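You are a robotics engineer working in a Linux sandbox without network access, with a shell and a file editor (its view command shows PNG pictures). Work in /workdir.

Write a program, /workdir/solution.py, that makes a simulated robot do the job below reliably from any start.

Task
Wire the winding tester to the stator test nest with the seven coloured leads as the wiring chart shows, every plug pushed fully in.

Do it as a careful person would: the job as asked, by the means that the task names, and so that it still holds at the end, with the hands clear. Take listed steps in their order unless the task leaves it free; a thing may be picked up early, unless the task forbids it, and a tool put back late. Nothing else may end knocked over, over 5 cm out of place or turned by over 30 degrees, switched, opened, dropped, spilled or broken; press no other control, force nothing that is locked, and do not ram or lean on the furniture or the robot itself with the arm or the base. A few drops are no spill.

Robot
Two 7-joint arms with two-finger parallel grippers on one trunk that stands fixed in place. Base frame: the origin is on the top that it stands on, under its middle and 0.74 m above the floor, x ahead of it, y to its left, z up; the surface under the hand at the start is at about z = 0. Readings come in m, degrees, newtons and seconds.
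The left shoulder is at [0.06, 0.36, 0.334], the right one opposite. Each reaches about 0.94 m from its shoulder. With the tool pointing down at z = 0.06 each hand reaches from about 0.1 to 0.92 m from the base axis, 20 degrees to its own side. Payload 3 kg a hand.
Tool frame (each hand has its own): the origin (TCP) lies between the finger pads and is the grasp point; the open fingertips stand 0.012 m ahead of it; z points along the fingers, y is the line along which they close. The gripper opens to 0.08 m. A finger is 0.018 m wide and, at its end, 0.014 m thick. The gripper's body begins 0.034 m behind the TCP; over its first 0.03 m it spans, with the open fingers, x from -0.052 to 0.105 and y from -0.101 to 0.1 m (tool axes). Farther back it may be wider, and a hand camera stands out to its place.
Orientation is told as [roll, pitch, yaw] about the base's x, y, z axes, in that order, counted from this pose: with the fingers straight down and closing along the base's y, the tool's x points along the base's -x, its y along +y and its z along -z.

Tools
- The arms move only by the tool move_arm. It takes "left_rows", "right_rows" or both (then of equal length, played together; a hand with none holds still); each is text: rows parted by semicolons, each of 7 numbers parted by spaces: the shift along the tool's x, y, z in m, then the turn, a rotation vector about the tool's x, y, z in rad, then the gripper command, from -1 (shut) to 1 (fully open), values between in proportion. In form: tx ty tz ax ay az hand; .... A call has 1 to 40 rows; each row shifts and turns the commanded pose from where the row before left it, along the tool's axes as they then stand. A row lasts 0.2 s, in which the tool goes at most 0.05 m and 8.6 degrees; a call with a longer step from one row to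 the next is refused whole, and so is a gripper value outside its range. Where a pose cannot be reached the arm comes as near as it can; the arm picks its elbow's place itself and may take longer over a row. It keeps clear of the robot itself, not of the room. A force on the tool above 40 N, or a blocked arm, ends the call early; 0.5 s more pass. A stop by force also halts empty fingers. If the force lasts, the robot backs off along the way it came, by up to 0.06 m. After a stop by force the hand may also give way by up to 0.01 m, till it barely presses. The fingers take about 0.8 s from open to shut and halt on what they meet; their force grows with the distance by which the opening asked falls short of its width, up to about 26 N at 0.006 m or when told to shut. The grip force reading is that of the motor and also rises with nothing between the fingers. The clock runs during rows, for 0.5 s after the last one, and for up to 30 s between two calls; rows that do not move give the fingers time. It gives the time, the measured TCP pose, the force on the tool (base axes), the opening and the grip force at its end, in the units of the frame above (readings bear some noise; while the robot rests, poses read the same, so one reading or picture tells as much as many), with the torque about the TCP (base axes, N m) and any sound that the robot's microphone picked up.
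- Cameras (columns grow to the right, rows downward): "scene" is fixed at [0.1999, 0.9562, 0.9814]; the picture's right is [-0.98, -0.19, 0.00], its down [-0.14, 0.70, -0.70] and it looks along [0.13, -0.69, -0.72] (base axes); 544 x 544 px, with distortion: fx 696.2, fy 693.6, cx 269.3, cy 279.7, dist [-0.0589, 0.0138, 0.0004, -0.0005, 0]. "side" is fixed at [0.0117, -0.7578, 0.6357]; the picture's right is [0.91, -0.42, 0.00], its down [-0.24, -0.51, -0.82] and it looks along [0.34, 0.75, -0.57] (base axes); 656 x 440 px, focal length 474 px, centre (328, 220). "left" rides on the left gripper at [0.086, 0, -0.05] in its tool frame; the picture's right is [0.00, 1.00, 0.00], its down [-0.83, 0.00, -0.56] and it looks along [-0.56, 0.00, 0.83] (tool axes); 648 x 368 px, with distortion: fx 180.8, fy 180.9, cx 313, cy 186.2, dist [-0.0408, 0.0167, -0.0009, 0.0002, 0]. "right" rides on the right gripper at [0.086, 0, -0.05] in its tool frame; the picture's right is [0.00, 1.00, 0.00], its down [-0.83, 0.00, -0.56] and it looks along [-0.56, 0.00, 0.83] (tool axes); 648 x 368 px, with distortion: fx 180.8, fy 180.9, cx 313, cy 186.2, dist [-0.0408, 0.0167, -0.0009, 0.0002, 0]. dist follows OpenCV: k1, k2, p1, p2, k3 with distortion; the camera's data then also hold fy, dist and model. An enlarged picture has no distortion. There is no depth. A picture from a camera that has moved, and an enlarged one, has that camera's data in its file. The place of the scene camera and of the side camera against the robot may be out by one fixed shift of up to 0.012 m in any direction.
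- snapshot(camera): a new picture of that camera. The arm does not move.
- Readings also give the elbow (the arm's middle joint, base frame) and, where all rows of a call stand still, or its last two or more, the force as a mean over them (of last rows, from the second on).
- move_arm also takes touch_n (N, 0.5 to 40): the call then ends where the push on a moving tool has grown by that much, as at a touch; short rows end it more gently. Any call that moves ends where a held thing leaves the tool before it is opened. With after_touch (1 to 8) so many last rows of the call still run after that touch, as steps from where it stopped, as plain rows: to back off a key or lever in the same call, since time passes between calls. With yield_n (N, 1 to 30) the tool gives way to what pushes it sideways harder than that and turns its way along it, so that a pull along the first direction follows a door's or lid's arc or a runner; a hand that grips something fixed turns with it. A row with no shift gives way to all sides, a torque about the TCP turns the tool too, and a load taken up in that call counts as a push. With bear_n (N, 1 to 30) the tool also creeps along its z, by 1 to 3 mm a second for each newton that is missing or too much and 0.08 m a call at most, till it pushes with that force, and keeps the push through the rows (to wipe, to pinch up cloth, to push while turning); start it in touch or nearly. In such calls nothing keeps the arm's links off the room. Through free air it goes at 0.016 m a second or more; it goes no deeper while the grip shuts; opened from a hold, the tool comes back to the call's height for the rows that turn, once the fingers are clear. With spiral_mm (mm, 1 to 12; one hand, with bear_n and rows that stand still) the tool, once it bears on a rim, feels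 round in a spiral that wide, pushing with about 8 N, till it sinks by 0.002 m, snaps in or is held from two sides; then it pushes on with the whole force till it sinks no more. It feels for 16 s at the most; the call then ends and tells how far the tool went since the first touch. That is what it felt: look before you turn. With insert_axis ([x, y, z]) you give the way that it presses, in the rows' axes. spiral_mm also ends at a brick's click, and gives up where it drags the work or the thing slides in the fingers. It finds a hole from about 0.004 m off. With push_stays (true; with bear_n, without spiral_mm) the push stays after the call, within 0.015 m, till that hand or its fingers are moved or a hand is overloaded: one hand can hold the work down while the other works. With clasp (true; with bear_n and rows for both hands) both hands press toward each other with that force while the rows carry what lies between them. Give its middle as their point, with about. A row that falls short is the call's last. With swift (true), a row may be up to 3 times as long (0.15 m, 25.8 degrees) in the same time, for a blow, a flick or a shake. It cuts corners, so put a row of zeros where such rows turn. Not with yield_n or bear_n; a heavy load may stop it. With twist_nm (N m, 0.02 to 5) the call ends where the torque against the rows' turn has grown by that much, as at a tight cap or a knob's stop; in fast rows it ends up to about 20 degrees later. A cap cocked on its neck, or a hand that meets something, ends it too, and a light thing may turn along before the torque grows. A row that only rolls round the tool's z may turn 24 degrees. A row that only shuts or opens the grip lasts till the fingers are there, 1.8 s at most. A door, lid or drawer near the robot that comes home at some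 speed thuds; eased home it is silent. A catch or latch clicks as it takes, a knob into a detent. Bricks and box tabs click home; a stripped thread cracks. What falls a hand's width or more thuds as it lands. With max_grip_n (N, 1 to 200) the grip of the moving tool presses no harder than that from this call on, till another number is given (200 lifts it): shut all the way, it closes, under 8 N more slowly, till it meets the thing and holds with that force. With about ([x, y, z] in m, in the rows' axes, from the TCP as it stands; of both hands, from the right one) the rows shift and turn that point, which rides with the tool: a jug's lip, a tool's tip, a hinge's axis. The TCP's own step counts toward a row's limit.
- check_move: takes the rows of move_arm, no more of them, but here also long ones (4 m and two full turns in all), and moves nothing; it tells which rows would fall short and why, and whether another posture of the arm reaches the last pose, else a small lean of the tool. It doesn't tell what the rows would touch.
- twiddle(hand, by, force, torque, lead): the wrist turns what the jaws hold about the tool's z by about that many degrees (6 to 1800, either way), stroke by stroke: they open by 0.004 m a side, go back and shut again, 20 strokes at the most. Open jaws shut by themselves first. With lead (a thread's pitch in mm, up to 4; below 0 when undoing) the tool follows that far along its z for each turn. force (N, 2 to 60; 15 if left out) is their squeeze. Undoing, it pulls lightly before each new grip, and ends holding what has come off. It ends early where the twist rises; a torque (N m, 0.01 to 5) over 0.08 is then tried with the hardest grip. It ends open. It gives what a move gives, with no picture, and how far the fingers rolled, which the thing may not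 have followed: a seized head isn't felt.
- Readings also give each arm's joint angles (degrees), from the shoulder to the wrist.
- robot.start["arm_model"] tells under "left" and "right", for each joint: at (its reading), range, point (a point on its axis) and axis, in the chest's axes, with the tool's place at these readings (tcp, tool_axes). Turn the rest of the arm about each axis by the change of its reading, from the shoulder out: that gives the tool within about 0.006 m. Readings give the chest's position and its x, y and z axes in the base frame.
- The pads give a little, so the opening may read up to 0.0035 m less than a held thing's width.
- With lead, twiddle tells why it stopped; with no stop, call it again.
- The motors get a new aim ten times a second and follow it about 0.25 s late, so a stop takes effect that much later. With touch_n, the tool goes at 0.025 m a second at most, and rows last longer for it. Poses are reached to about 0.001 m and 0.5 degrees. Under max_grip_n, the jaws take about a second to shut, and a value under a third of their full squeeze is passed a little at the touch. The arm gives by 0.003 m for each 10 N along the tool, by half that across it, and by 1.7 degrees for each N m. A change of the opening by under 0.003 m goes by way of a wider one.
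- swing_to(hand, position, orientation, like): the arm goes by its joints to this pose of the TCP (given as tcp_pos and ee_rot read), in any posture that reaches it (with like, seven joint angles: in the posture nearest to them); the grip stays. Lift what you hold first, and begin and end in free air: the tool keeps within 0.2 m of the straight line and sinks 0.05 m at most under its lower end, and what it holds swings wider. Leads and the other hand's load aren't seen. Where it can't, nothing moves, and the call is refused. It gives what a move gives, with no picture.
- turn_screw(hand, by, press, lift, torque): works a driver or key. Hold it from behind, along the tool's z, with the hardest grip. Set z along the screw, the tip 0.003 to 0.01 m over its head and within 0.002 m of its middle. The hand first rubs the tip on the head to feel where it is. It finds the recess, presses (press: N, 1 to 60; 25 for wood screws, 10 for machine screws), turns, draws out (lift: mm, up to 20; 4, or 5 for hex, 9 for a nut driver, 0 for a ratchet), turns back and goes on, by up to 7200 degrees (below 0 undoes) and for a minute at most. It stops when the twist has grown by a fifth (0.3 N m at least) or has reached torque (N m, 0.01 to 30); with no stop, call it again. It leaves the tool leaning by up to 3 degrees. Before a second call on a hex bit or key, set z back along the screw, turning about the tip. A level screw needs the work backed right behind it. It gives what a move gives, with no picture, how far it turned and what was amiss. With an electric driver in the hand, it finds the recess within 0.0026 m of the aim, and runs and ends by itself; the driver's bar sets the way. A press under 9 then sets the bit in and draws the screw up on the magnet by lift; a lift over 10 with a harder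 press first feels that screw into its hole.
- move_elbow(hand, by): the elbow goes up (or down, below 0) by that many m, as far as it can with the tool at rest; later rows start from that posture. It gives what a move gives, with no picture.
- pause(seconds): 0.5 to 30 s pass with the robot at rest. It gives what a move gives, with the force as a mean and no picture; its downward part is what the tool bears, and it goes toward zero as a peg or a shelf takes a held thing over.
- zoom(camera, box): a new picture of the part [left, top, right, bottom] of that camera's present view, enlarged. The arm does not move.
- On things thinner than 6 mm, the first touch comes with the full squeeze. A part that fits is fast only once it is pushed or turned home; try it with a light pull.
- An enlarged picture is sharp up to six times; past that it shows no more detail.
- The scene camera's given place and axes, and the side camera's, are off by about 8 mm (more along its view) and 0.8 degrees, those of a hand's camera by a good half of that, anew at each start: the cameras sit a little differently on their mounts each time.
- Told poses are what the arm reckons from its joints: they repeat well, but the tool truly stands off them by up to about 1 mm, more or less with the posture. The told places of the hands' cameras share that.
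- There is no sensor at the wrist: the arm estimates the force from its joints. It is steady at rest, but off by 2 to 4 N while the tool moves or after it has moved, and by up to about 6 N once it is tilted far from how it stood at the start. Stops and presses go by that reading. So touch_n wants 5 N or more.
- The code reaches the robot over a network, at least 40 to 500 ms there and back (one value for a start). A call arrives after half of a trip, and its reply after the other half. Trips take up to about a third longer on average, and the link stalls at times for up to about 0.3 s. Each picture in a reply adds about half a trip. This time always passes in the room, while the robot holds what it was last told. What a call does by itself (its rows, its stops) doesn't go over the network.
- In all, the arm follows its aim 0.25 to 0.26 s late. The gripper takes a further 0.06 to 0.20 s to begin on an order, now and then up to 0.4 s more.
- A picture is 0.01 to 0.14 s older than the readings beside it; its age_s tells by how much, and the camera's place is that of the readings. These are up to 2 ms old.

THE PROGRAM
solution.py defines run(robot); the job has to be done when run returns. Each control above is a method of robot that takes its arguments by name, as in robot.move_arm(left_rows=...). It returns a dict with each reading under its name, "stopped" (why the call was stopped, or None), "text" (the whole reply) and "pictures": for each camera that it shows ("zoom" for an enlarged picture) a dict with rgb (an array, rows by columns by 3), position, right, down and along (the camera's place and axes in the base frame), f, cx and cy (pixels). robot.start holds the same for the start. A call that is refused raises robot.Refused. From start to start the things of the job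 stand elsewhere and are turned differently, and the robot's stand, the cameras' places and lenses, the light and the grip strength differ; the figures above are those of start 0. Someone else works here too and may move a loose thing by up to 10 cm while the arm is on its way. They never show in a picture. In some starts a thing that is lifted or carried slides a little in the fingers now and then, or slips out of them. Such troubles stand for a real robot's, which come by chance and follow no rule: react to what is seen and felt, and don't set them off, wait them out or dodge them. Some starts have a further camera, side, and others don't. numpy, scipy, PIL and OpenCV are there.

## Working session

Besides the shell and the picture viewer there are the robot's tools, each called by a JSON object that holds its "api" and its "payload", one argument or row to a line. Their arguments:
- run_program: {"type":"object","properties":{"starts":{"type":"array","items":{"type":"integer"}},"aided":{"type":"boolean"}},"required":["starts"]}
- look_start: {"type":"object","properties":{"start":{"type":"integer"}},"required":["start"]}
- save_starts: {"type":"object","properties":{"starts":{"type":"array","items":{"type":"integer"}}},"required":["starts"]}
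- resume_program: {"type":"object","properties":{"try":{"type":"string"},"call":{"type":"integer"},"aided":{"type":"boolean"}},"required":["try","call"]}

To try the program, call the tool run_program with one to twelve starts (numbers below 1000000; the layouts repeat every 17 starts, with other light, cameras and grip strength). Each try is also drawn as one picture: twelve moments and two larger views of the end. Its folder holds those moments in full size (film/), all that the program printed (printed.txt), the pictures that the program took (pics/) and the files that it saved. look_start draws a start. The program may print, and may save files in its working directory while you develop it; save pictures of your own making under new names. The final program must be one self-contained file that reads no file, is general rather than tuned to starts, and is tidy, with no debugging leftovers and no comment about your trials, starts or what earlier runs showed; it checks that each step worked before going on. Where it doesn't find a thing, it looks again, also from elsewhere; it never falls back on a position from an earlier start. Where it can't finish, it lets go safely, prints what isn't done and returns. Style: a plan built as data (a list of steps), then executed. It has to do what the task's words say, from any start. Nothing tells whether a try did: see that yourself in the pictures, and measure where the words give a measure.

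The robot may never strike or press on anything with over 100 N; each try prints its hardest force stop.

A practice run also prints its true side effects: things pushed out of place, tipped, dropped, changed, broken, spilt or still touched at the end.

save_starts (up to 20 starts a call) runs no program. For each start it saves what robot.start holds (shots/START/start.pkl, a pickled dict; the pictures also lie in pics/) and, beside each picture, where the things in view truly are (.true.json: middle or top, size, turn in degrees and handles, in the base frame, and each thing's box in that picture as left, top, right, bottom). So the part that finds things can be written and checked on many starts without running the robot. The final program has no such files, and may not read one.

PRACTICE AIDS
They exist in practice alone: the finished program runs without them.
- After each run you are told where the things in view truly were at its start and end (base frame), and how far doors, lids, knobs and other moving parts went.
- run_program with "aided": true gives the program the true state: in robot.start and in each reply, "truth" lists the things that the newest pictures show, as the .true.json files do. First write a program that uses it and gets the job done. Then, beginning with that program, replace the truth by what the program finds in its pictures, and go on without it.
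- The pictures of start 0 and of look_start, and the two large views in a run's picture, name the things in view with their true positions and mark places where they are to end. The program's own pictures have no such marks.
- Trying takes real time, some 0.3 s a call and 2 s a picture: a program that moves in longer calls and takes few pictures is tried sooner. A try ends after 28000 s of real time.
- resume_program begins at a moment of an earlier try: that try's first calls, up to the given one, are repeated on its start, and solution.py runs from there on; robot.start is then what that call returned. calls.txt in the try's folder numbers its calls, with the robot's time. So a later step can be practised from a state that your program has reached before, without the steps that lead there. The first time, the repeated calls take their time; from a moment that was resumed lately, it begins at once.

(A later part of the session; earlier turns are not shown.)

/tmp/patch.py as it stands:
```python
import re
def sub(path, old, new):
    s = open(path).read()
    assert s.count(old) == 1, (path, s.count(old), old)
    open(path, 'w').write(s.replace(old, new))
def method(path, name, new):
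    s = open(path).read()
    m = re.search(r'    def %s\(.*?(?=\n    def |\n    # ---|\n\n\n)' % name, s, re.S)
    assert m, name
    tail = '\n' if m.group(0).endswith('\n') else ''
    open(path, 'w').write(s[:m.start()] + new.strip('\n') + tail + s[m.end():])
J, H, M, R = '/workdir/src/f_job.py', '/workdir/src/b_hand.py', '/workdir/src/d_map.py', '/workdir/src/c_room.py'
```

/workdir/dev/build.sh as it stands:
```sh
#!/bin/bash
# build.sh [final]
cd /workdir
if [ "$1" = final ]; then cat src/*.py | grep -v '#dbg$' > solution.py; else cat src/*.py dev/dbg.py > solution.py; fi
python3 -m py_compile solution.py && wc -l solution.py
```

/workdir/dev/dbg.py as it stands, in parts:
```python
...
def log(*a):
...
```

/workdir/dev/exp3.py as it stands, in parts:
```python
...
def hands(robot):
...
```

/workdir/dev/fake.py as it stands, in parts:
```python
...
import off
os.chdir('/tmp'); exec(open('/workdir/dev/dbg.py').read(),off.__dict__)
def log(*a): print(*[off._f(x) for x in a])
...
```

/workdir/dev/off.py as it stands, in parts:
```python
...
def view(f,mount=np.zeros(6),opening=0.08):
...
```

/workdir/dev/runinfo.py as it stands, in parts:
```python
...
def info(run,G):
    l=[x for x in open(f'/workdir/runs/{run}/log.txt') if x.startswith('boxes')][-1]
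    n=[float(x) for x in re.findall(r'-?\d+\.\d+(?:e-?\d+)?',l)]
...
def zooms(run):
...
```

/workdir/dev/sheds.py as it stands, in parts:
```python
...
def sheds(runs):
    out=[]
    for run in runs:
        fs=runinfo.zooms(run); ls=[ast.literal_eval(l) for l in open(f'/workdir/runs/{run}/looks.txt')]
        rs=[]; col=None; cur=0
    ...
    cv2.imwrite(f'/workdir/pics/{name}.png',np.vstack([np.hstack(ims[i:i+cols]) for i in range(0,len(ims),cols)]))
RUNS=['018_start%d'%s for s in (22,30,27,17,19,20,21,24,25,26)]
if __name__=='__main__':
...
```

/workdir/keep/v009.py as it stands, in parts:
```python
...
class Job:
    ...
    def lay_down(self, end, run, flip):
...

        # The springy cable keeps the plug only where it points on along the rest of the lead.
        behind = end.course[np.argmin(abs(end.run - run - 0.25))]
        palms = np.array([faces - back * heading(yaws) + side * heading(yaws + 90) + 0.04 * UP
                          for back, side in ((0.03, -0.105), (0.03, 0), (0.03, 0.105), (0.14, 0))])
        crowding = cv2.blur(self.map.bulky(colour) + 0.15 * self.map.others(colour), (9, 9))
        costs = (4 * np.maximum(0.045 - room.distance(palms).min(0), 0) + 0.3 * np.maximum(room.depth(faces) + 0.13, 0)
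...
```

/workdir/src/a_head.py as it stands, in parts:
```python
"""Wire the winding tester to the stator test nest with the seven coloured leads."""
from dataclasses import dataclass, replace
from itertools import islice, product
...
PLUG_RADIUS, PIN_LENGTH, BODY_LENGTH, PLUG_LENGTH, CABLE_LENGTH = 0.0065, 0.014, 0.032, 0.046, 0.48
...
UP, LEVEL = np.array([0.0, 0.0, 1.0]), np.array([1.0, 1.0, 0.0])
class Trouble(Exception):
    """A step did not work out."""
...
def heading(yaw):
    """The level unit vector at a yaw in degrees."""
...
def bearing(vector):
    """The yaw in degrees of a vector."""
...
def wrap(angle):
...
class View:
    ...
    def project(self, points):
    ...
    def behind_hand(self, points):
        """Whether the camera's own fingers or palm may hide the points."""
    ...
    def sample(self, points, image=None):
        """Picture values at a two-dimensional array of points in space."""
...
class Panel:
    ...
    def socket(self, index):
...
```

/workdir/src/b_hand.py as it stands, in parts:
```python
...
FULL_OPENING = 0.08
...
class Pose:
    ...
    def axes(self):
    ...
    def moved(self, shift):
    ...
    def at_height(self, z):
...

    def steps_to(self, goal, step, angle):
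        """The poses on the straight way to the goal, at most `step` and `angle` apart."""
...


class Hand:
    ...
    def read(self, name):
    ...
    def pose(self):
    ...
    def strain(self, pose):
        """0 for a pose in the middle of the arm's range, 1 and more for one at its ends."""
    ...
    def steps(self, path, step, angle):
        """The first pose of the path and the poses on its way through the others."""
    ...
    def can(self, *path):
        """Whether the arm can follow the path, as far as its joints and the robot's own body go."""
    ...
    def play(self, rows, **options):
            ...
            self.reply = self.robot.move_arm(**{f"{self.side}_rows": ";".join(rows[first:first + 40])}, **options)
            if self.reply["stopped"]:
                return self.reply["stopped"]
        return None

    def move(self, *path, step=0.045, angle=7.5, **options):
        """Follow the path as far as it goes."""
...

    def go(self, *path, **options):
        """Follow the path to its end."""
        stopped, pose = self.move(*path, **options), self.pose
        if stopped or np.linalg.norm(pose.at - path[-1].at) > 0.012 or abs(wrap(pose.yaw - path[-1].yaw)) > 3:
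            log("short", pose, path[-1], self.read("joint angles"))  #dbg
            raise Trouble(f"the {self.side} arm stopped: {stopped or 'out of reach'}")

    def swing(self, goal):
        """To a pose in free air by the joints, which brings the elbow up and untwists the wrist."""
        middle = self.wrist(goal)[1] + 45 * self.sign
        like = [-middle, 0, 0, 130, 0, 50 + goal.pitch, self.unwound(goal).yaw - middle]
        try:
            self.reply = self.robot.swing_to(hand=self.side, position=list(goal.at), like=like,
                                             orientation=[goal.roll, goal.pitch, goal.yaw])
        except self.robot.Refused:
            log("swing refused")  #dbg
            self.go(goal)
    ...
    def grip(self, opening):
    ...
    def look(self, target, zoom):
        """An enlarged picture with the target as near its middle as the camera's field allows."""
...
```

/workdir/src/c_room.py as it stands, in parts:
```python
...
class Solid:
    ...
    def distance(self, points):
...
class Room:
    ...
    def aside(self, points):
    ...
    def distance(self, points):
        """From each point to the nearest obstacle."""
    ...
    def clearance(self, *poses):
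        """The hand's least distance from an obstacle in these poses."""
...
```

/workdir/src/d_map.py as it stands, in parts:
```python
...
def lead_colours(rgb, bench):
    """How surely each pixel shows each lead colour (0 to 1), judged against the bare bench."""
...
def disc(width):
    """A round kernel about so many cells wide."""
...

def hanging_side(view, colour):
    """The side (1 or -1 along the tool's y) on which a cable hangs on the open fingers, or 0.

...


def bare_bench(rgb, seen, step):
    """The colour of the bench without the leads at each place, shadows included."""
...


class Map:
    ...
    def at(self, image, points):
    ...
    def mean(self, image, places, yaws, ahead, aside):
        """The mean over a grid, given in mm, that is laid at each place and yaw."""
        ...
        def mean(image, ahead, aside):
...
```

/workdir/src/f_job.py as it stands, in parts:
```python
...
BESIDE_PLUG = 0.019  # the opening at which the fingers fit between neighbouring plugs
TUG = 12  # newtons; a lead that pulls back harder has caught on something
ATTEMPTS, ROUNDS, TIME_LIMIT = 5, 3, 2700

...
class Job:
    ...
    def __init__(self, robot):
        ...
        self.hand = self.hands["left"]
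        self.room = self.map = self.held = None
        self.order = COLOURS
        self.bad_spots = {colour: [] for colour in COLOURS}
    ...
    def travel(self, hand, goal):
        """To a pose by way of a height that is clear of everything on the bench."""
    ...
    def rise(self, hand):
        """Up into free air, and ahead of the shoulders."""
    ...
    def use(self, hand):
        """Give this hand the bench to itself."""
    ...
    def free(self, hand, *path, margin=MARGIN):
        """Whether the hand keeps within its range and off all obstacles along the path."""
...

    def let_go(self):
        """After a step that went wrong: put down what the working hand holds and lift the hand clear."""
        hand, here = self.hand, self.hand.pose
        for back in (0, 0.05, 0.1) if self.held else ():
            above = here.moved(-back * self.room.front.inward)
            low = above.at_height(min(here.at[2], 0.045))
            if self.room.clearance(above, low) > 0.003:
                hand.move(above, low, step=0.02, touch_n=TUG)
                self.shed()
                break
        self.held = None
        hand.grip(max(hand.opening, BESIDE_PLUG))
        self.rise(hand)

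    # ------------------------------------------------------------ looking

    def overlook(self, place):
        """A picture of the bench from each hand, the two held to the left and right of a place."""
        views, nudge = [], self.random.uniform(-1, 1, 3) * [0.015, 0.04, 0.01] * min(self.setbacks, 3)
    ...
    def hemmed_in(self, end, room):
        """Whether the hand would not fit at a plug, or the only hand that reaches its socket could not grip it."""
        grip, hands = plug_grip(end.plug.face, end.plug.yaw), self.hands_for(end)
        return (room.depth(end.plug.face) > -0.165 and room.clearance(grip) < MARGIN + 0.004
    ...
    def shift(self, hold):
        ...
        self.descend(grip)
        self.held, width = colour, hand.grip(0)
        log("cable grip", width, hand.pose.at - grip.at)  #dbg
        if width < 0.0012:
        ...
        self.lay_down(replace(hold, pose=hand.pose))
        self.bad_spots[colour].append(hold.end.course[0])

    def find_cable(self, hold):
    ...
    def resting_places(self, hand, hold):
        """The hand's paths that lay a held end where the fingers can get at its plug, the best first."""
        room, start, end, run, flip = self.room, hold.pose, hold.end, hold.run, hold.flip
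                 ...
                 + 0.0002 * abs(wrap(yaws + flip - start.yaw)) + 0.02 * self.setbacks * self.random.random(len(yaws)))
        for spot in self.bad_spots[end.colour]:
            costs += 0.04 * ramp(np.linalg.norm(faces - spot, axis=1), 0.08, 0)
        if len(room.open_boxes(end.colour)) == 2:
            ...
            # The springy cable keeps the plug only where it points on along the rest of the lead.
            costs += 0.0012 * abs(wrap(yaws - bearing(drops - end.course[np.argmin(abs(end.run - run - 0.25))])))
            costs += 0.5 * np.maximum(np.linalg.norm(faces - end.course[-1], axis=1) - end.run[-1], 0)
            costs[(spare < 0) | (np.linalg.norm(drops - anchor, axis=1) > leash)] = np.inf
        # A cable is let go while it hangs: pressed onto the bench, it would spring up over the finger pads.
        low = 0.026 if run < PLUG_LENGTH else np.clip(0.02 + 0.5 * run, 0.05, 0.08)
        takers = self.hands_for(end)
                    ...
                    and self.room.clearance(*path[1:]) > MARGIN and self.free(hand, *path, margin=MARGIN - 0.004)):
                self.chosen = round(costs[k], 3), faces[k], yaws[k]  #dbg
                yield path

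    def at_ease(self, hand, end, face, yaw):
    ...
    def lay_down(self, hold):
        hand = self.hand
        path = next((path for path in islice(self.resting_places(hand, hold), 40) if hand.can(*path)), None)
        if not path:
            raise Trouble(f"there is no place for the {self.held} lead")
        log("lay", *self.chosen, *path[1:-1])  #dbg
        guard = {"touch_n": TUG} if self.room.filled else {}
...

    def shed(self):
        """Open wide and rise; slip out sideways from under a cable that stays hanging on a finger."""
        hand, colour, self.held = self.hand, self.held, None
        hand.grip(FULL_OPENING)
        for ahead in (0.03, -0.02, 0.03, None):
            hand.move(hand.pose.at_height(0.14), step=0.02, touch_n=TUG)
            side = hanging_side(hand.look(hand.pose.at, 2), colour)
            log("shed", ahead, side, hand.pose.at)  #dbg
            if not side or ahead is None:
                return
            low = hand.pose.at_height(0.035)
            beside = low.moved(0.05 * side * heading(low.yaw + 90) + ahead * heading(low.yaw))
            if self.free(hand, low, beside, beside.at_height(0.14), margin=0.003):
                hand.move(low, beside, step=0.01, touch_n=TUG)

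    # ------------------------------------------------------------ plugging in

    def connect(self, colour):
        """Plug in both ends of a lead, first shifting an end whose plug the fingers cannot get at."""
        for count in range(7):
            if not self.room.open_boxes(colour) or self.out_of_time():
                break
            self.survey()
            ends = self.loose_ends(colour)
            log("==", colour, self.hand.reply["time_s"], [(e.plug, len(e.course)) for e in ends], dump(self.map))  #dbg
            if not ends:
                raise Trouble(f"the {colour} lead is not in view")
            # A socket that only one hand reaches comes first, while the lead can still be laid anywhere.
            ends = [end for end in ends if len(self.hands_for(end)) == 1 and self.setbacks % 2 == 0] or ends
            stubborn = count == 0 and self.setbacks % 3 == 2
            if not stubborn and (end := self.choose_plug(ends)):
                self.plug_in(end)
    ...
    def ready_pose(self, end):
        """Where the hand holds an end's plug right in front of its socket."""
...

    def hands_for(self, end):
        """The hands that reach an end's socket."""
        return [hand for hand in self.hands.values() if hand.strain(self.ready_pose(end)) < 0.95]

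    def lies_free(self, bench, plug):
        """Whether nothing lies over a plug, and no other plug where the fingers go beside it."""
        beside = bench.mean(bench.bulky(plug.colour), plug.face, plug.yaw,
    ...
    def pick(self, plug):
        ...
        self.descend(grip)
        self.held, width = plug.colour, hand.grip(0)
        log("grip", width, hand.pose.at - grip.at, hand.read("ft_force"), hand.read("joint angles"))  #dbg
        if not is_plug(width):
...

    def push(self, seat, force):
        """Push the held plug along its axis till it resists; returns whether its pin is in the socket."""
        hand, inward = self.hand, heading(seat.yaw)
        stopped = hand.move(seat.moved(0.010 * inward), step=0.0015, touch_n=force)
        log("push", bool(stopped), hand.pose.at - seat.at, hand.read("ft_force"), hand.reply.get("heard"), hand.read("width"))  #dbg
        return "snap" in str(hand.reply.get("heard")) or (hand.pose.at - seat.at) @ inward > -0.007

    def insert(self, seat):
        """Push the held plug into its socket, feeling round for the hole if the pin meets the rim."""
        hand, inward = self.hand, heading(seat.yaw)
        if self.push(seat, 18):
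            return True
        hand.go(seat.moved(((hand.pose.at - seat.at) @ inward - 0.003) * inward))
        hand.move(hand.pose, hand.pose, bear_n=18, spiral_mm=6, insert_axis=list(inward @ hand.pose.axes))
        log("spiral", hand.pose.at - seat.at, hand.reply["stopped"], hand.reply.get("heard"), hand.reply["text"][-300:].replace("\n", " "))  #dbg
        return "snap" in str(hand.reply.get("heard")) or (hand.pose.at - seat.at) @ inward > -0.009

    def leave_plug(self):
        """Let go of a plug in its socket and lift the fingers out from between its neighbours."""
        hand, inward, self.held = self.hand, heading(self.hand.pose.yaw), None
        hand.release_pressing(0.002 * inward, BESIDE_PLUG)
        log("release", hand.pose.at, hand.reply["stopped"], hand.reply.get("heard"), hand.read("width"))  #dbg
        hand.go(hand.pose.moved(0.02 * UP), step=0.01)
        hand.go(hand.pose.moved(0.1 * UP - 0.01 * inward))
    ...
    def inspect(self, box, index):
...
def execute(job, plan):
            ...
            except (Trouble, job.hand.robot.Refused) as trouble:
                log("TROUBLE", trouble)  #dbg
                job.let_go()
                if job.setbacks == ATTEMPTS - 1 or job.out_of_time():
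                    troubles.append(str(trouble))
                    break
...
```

View /workdir/pics/m.png

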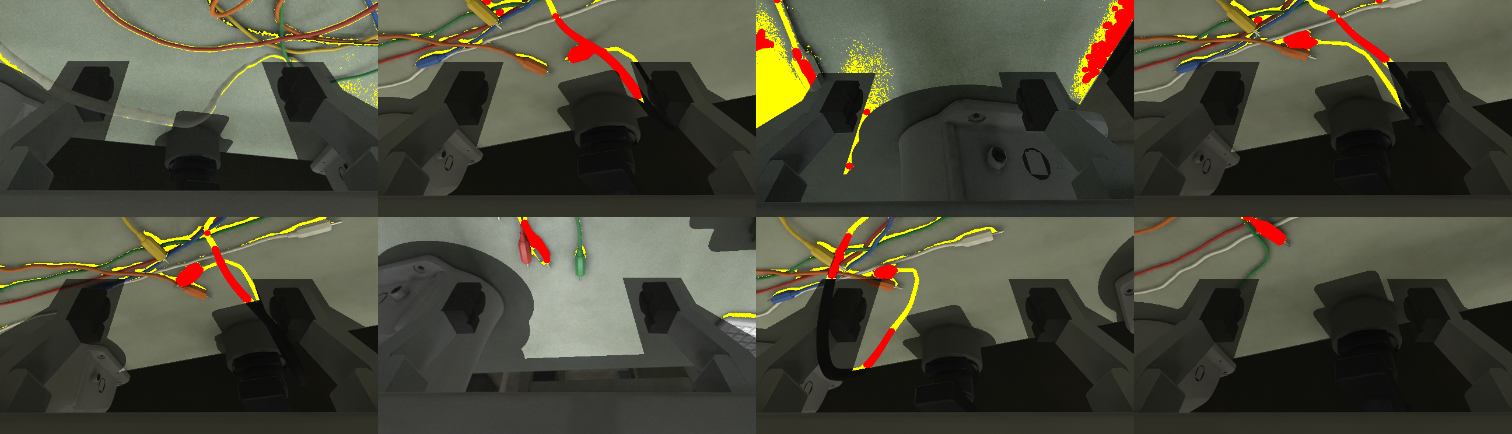

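```bash
cd /workdir; cat > /tmp/p1.py <<'E'
import sys,re; sys.path.insert(0,'/tmp')
from patch import *
s=open(M).read()
a=s.index('def hanging_side'); b=s.index('def bare_bench')
s=s[:a]+'''def hanging_side(view, room, colour):
    """The side (1 or -1 along the tool's y) on which a lead hangs on the open fingers, or 0.

    So near the camera its cable shows against the bench as thick as a plug, and much longer.
    """
    pixels = np.stack(np.meshgrid(*map(np.arange, view.rgb.shape[1::-1])), -1)
    rays = np.dstack([(pixels - view.centre) / view.f, np.ones(pixels.shape[:2])]) @ view.axes.T
    spots = view.position - rays * view.position[2] / np.minimum(rays[..., 2:], -0.01)
    near = np.min([room.distance(spots[::4, ::4] * (1 - share) + share * view.position) for share in (0, 0.2, 0.4)], axis=0)
    bench = ((cv2.resize(near, pixels.shape[1::-1]) > 0.012) & ~view.behind_hand(spots)
             & (spots[..., 0] > -0.05) & (abs(room.aside(spots)) < 0.56))
    if not bench.any():
        return 0
    share = (lead_colours(view.rgb, np.median(view.rgb[bench], axis=0))[colour] * bench > 0.5).astype(np.uint8)
    thick, broad = (cv2.morphologyEx(share, cv2.MORPH_OPEN, disc(view.f * size)) for size in (0.03, 0.16))
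    for outline in cv2.findContours(thick & ~cv2.dilate(broad, disc(view.f * 0.1)), cv2.RETR_LIST, cv2.CHAIN_APPROX_NONE)[0]:
        if cv2.minEnclosingCircle(outline)[1] > 0.135 * view.f:
            return 1 if outline[..., 0].mean() > view.project(view.tool.at)[0] else -1
    return 0


'''+s[b:]
open(M,'w').write(s)

method(H,'go','''
    def go(self, *path, **options):
        """Follow the path to its end; after a light tug, or where the elbow is in the way, try twice more."""
        for tries_left in (2, 1, 0):
            start, stopped = self.pose, self.move(*path, **options)
            if not stopped and self.pose.apart(path[-1]) < 0.012:
                return
            log("short", tries_left, self.pose, path[-1], self.read("joint angles"), self.read("elbow"), self.read("ft_force"), str(stopped)[-60:])  #dbg
            if not tries_left or stopped and "as much as was asked" not in stopped:
                raise Trouble(f"the {self.side} arm stopped: {stopped or 'out of reach'}")
            if not stopped:
                self.reply = self.robot.move_elbow(hand=self.side, by=0.2)
                log("elbow", self.read("joint angles"), self.read("elbow"))  #dbg
            legs = [min(map(self.pose.apart, self.steps(leg, 0.01, 3))) for leg in zip((start, *path), path)]
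            path = path[np.argmin(legs):]
''')
sub(H,'''    def steps_to(self''','''    def apart(self, other):
        """How far another pose is, a degree of yaw counting as 3 mm."""
        return max(np.linalg.norm(other.at - self.at), 0.003 * abs(wrap(other.yaw - self.yaw)))

    def steps_to(self''')
sub(H,'''            if self.reply["stopped"]:
                return''','''            if "limit" in str(self.reply["stopped"]): log("LIMIT", callers(), self.pose, self.read("ft_force"))  #dbg
            if self.reply["stopped"]:
                return''')
open('/workdir/dev/dbg.py','a').write('''def callers():
    import inspect
    return [f.function for f in inspect.stack()[2:6]]
''')
sub(J,'''        self.room = self.map = self.held = None
''','''        self.room = self.map = self.held = self.last_release = None
''')
method(J,'let_go','''
    def let_go(self):
        """After a step that went wrong: free the hands of any lead and lift them clear."""
        hand, here = self.hand, self.hand.pose
        if self.held:
            for back in (0, 0.05, 0.1):
                above = here.moved(-back * self.room.front.inward)
                low = above.at_height(min(here.at[2], 0.045))
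                if self.room.clearance(above, low) > 0.003:
                    hand.move(above, low, step=0.02, touch_n=TUG)
                    self.shed()
                    break
        elif self.last_release:
            self.unhook(*self.last_release)
        self.held = None
        hand.grip(max(hand.opening, BESIDE_PLUG))
        self.rise(hand)
''')
method(J,'shed','''
    def shed(self):
        """Open wide and rise; slip out from under a cable that is seen to stay on a finger."""
        hand, colour, self.held = self.hand, self.held, None
        hand.grip(FULL_OPENING)
        for ahead in (0.03, -0.02, 0.03, None):
            hand.move(hand.pose.at_height(0.14), step=0.02, touch_n=TUG)
            self.last_release = hand, hand.pose
            side = hanging_side(hand.look(hand.pose.at, 2), self.room, colour)
            log("shed", ahead, side, hand.pose.at)  #dbg
            if not side or ahead is None:
                return
            self.swerve(hand, side, ahead)

    def swerve(self, hand, side, ahead):
        """Lay a cable that hangs on one finger on the bench, and draw that finger out sideways."""
        low = hand.pose.at_height(0.035)
        beside = low.moved(0.05 * side * heading(low.yaw + 90) + ahead * heading(low.yaw))
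        if self.free(hand, low, beside, beside.at_height(0.14), margin=0.003):
            hand.move(low, beside, step=0.01, touch_n=TUG)

    def unhook(self, hand, pose):
        """Go back to where a cable was let go and swerve to either side, in case it hangs on the hand unseen."""
        log("unhook", hand.side, pose)  #dbg
        self.last_release = None
        self.use(hand)
        hand.opening = FULL_OPENING
        for side in (1, -1):
            self.travel(hand, pose)
            self.swerve(hand, side, 0.03)
''')
sub(J,'''        self.held, width = colour, hand.grip(0)
''','''        self.held, self.last_release, width = colour, None, hand.grip(0)
''')
sub(J,'''        self.held, width = plug.colour, hand.grip(0)
''','''        self.held, self.last_release, width = plug.colour, None, hand.grip(0)
''')
method(J,'hands_for','''
    def hands_for(self, end):
        """The hands that reach an end's socket."""
        strains = {hand: hand.strain(self.ready_pose(end)) for hand in self.hands.values()}
        return [hand for hand, strain in strains.items() if strain <= max(0.95, min(strains.values()))]
''')
method(J,'push','''
    def push(self, seat, force):
        """Push the held plug along its axis till it resists; returns how far it is then short of its seat."""
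        hand, inward = self.hand, heading(seat.yaw)
        hand.move(seat.moved(0.010 * inward), step=0.0015, touch_n=force)
        log("push", bool(hand.reply["stopped"]), hand.pose.at - seat.at, hand.read("ft_force"), hand.reply.get("heard"), hand.read("width"))  #dbg
        return self.shortfall(seat)

    def shortfall(self, seat):
        """How far the held plug is from its seat; the spring of its pin snaps as it gets there."""
        return 0 if "snap" in str(self.hand.reply.get("heard")) else (seat.at - self.hand.pose.at) @ heading(seat.yaw)
''')
method(J,'insert','''
    def insert(self, seat):
        """Push the held plug in, feeling round for the hole if the pin meets the rim; returns whether it is in."""
        hand, inward = self.hand, heading(seat.yaw)
        short = self.push(seat, 18)
        if short > 0.007:
            hand.go(seat.moved(-(short + 0.003) * inward))
            hand.move(hand.pose, hand.pose, bear_n=18, spiral_mm=6, insert_axis=list(inward @ hand.pose.axes))
            short = self.shortfall(seat)
            log("spiral", hand.pose.at - seat.at, hand.reply["stopped"][:20], hand.reply.get("heard"))  #dbg
            if 0 < short < 0.011:
                # The plug sits askew in the fingers; back on the socket's axis, the pin turns it straight.
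                hand.move(seat.moved(-short * inward), step=0.001)
                short = self.push(seat, 22)
        return -0.006 < short < 0.008
''')
sub(J,'''        for spot in self.bad_spots[end.colour]:
''','''        for spot in self.bad_spots[end.colour][-6:]:
''')
sub(J,'''            costs += 0.0012 * abs(wrap(yaws - bearing(drops - end.course[np.argmin(abs(end.run - run - 0.25))])))
''','''            behind = end.course[np.argmin(abs(end.run - run - 0.25))]
            shortening = np.linalg.norm((start.at - behind) * LEVEL) - np.linalg.norm(drops - behind, axis=1)
            costs += 0.0012 * abs(wrap(yaws - bearing(drops - behind))) + 0.4 * (run > PLUG_LENGTH) * np.maximum(shortening, 0)
''')
sub(J,"np.clip(0.02 + 0.5 * run, 0.05, 0.08)","np.clip(0.02 + 0.5 * run, 0.05, 0.11)")
sub(J,'''                self.chosen = round(costs[k], 3), faces[k], yaws[k]  #dbg
                yield path
''','''                self.chosen = round(costs[k], 3), faces[k], yaws[k]  #dbg
                yield faces[k], path
''')
sub(J,'''        """The hand's paths that lay a held end where the fingers can get at its plug, the best first."""''','''        """Places where the fingers could get at a held end's plug, as (place, the hand's path), the best first."""''')
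sub(J,'''        path = next((path for path in islice(self.resting_places(hand, hold), 40) if hand.can(*path)), None)
        if not path:
            raise Trouble(f"there is no place for the {self.held} lead")
''','''        for place, path in islice(self.resting_places(hand, hold), 40):
            if hand.can(*path):
                break
        else:
            raise Trouble(f"there is no place for the {self.held} lead")
        self.bad_spots[self.held] += [hold.end.course[0], place]
''')
sub(J,'''        self.bad_spots[colour].append(hold.end.course[0])
''','')
sub(J,'''                log("TROUBLE", trouble)  #dbg
                job.let_go()
''','''                log("TROUBLE", trouble)  #dbg
                with suppress(Trouble, job.hand.robot.Refused):
                    job.let_go()
''')
sub('/workdir/src/a_head.py','from dataclasses import','from contextlib import suppress\nfrom dataclasses import')
sub(J,"5, 3, 2700","5, 3, 3300")
E
python3 /tmp/p1.py; grep -n "def lay_down" -A22 src/f_job.py; python3 dev/fake2.py 2>&1 | cut -c1-200 | head -16; grep -h "as much" runs/018_start19/log.txt | head -1
```

```text
405:    def lay_down(self, hold):
406-        hand = self.hand
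407-        for place, path in islice(self.resting_places(hand, hold), 40):
408-            if hand.can(*path):
409-                break
410-        else:
411-            raise Trouble(f"there is no place for the {self.held} lead")
412-        self.bad_spots[self.held] += [hold.end.course[0], place]
413-        log("lay", *self.chosen, *path[1:-1])  #dbg
414-        guard = {"touch_n": TUG} if self.room.filled else {}
415-        hand.go(*path[:-2], step=0.022, angle=6, **guard)
416-        hand.go(path[-2], step=0.012, **guard)
417-        if hold.run > PLUG_LENGTH:
418-            self.shed()
419-        else:
420-            self.held = None
421-            hand.grip(0.035)
422-
423-    def shed(self):
424-        """Open wide and rise; slip out from under a cable that is seen to stay on a finger."""
425-        hand, colour, self.held = self.hand, self.held, None
426-        hand.grip(FULL_OPENING)
427-        for ahead in (0.03, -0.02, 0.03, None):
== blue ['Plug([0.2495, -0.0385] y-108.5 s1.00)', 'Plug([0.331, 0.522] y92.5 s0.99)'] [['left', 'right'], ['left', 'right']]
  take left Plug([0.331, 0.522] y92.5 s0.99) tester ['Pose([0.3582, 0.4985, 0.088] y92.5 p2.0 r0.0)', 'Pose([0.3582, 0.2717, 0.088] y-0.0 p2.0 r0.0)']
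  t 0.3
== white ['Plug([0.1755, -0.2583] y-86.7 s0.98)'] [['left', 'right']]
  hold left Pose([0.1719, -0.1964, 0.0132] y-86.7 p0.0 r0.0) 0.062 0 0
lay 0.009 [0.1678, -0.2398, 0.0] -96.7256 Pose([0.1724, -0.2001, 0.088] y-96.7 p0.0 r0.0) Pose([0.1736, -0.1905, 0.051] y-96.7 p0.0 r0.0)
  t 1.1
== black ['Plug([0.1866, 0.1996] y109.3 s0.99)'] [['right']]
  take right Plug([0.1866, 0.1996] y109.3 s0.99) nest ['Pose([0.3589, 0.1769, 0.088] y109.3 p2.0 r0.0)', 'Pose([0.3569, -0.4366, 0.088] y-0.1 p2.0 r0.0)']
  t 0.2
== orange ['Plug([0.3829, 0.3699] y79.7 s0.99)'] [['left', 'right']]
  hold right Pose([0.2973, 0.0814, 0.0132] y95.7 p0.0 r0.0) 0.302 0 28
lay 0.268 [0.3093, 0.1663, 0.0] 70.1211 Pose([0.2276, -0.0596, 0.1172] y70.1 p0.0 r0.0) Pose([0.2271, -0.0609, 0.11] y70.1 p0.0 r0.0)
  t 1.8
order ['green', 'orange', 'yellow', 'blue', 'black', 'white', 'red'] map_001.jpg
== spread green 0.0 ['Plug([0.3449, -0.5998] y-97.1 s0.99)', 'Plug([0.4144, -0.0325] y88.3 s0.99)'] 1 map_002.jpg
TROUBLE the left arm stopped: stopped in row 7 (left hand): the force on the tool changed by as much as was asked; the commanded pose now lies on the row's line, as far along as the tool got
```

```bash
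cd /workdir; cat > /tmp/t.py <<'E'
import sys,ast,re; sys.path.insert(0,'/workdir/dev')
from off import *
import runinfo
def gap2(view, panel, socket, colour, k):
    step = 0.0002
    backs = np.arange(0.014, 0.056, step)
    def strip(*asides):
        asides = np.outer([-0.001, 0.001], asides).reshape(-1, 1)
        return view.sample(socket - backs[:, None, None] * panel.inward + asides * panel.left)
    rims, bench = strip(3.5, 3.9, 4.3, 4.7, 5.1), np.median(strip(12, 14, 16, 18, 20)[backs > 0.025], axis=(0, 1))
    own = lead_colours(rims, bench)[colour].mean(1)
    if own[backs < 0.028].mean() < 0.35: return None
    edge = np.linalg.norm(ndimage.gaussian_filter1d(rims, 1.5, axis=0, order=1), axis=-1).mean(1)
    edge *= np.maximum(np.roll(own, k) - np.roll(own, -k), 0)**(1 if k==8 else 2) * (abs(backs - 0.04) < 0.0095)
    weight = np.maximum(edge - 0.6 * edge.max(), 0) + 1e-9
    return weight @ backs / weight.sum() - BODY_LENGTH - 0.002
rows=[]
for s in (30,27,17,19,20,21,24,25,26):
    run='018_start%d'%s
    fs=runinfo.zooms(run); ls=[ast.literal_eval(l) for l in open(f'/workdir/runs/{run}/looks.txt')]
    room,mounts=runinfo.info(run,globals())
    G=[l for l in open(f'/workdir/runs/{run}/log.txt') if l.startswith('gaps')]
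    for (f,l),g in zip([(f,l) for f,l in zip(fs,ls) if l[0]=='gaps'],G):
        box=g.split()[1]; d=eval(g[g.index('{'):]); v=view(f,mounts[l[1]])
        r=[[gap2(v,room.panels[box],room.socket(c,box),c,k) for k in (8,5,3)] for c in d if d[c] is not None]
        if any(None in x for x in r) or not r: continue
        r=np.array(r)*1000
        for c,x in zip([c for c in d if d[c] is not None],r):
            if abs(x-x[0]).max()>0.5: print(s,f[-13:],c,x.round(1))
        if len(r)>1 and r[:,0].max()<2: rows+=list(r-np.median(r,0))
rows=np.array(rows); print(len(rows),rows.std(0),(abs(rows)>0.6).sum(0))
E
python3 /tmp/t.py
```

```text
27 /536_zoom.png blue [1.3 0.9 0.5]
27 /546_zoom.png blue [1.4 1.1 0.8]
27 /557_zoom.png yellow [0.  0.2 1.9]
27 /557_zoom.png blue [1.6 1.2 1. ]
27 /567_zoom.png yellow [0.  0.1 2.2]
27 /567_zoom.png blue [1.6 1.2 0.8]
27 /630_zoom.png blue [-0.2  0.2  0.6]
17 /545_zoom.png blue [-0.8 -0.5 -0.3]
17 1009_zoom.png white [5.6 6.2 6.5]
17 1009_zoom.png orange [-0.2  0.1  0.5]
19 /848_zoom.png yellow [0.2 0.5 0.8]
19 /933_zoom.png orange [0.5 2.3 5.7]
19 /971_zoom.png orange [-0.6 -0.6  4.3]
21 /715_zoom.png yellow [1.  1.2 1.5]
24 /652_zoom.png yellow [-0.6 -0.4  0. ]
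25 /391_zoom.png yellow [0.3 0.6 1. ]
25 /391_zoom.png blue [0.5 0.7 1. ]
25 /539_zoom.png orange [0.4 1.6 7.8]
25 /595_zoom.png black [-1.8 -2.1  0.4]
465 [0.1997 0.2198 0.4851] [15  8  9]
```

```bash
cd /workdir; cat > /tmp/p1.py <<'E'
import sys,re; sys.path.insert(0,'/tmp')
from patch import *
sub(J,'''        hand.grip(max(hand.opening, BESIDE_PLUG))
        self.rise(hand)
''','''        self.hand.grip(max(self.hand.opening, BESIDE_PLUG))
        self.rise(self.hand)
''')
E
python3 /tmp/p1.py; dev/build.sh; python3 -m pyflakes solution.py 2>&1 | head; python3 dev/mont.py 4 0.55 $(for s in 26 27 28 12 30; do ls runs/018_start$s/pics/002_zoom.png; done); python3 - <<'E'
import cv2
im=cv2.imread('/workdir/pics/m.png'); cv2.imwrite('/workdir/pics/m.png',im[::-1,::-1])
E
```

```text
1479 solution.py
python3.13: No module named pyflakes
```

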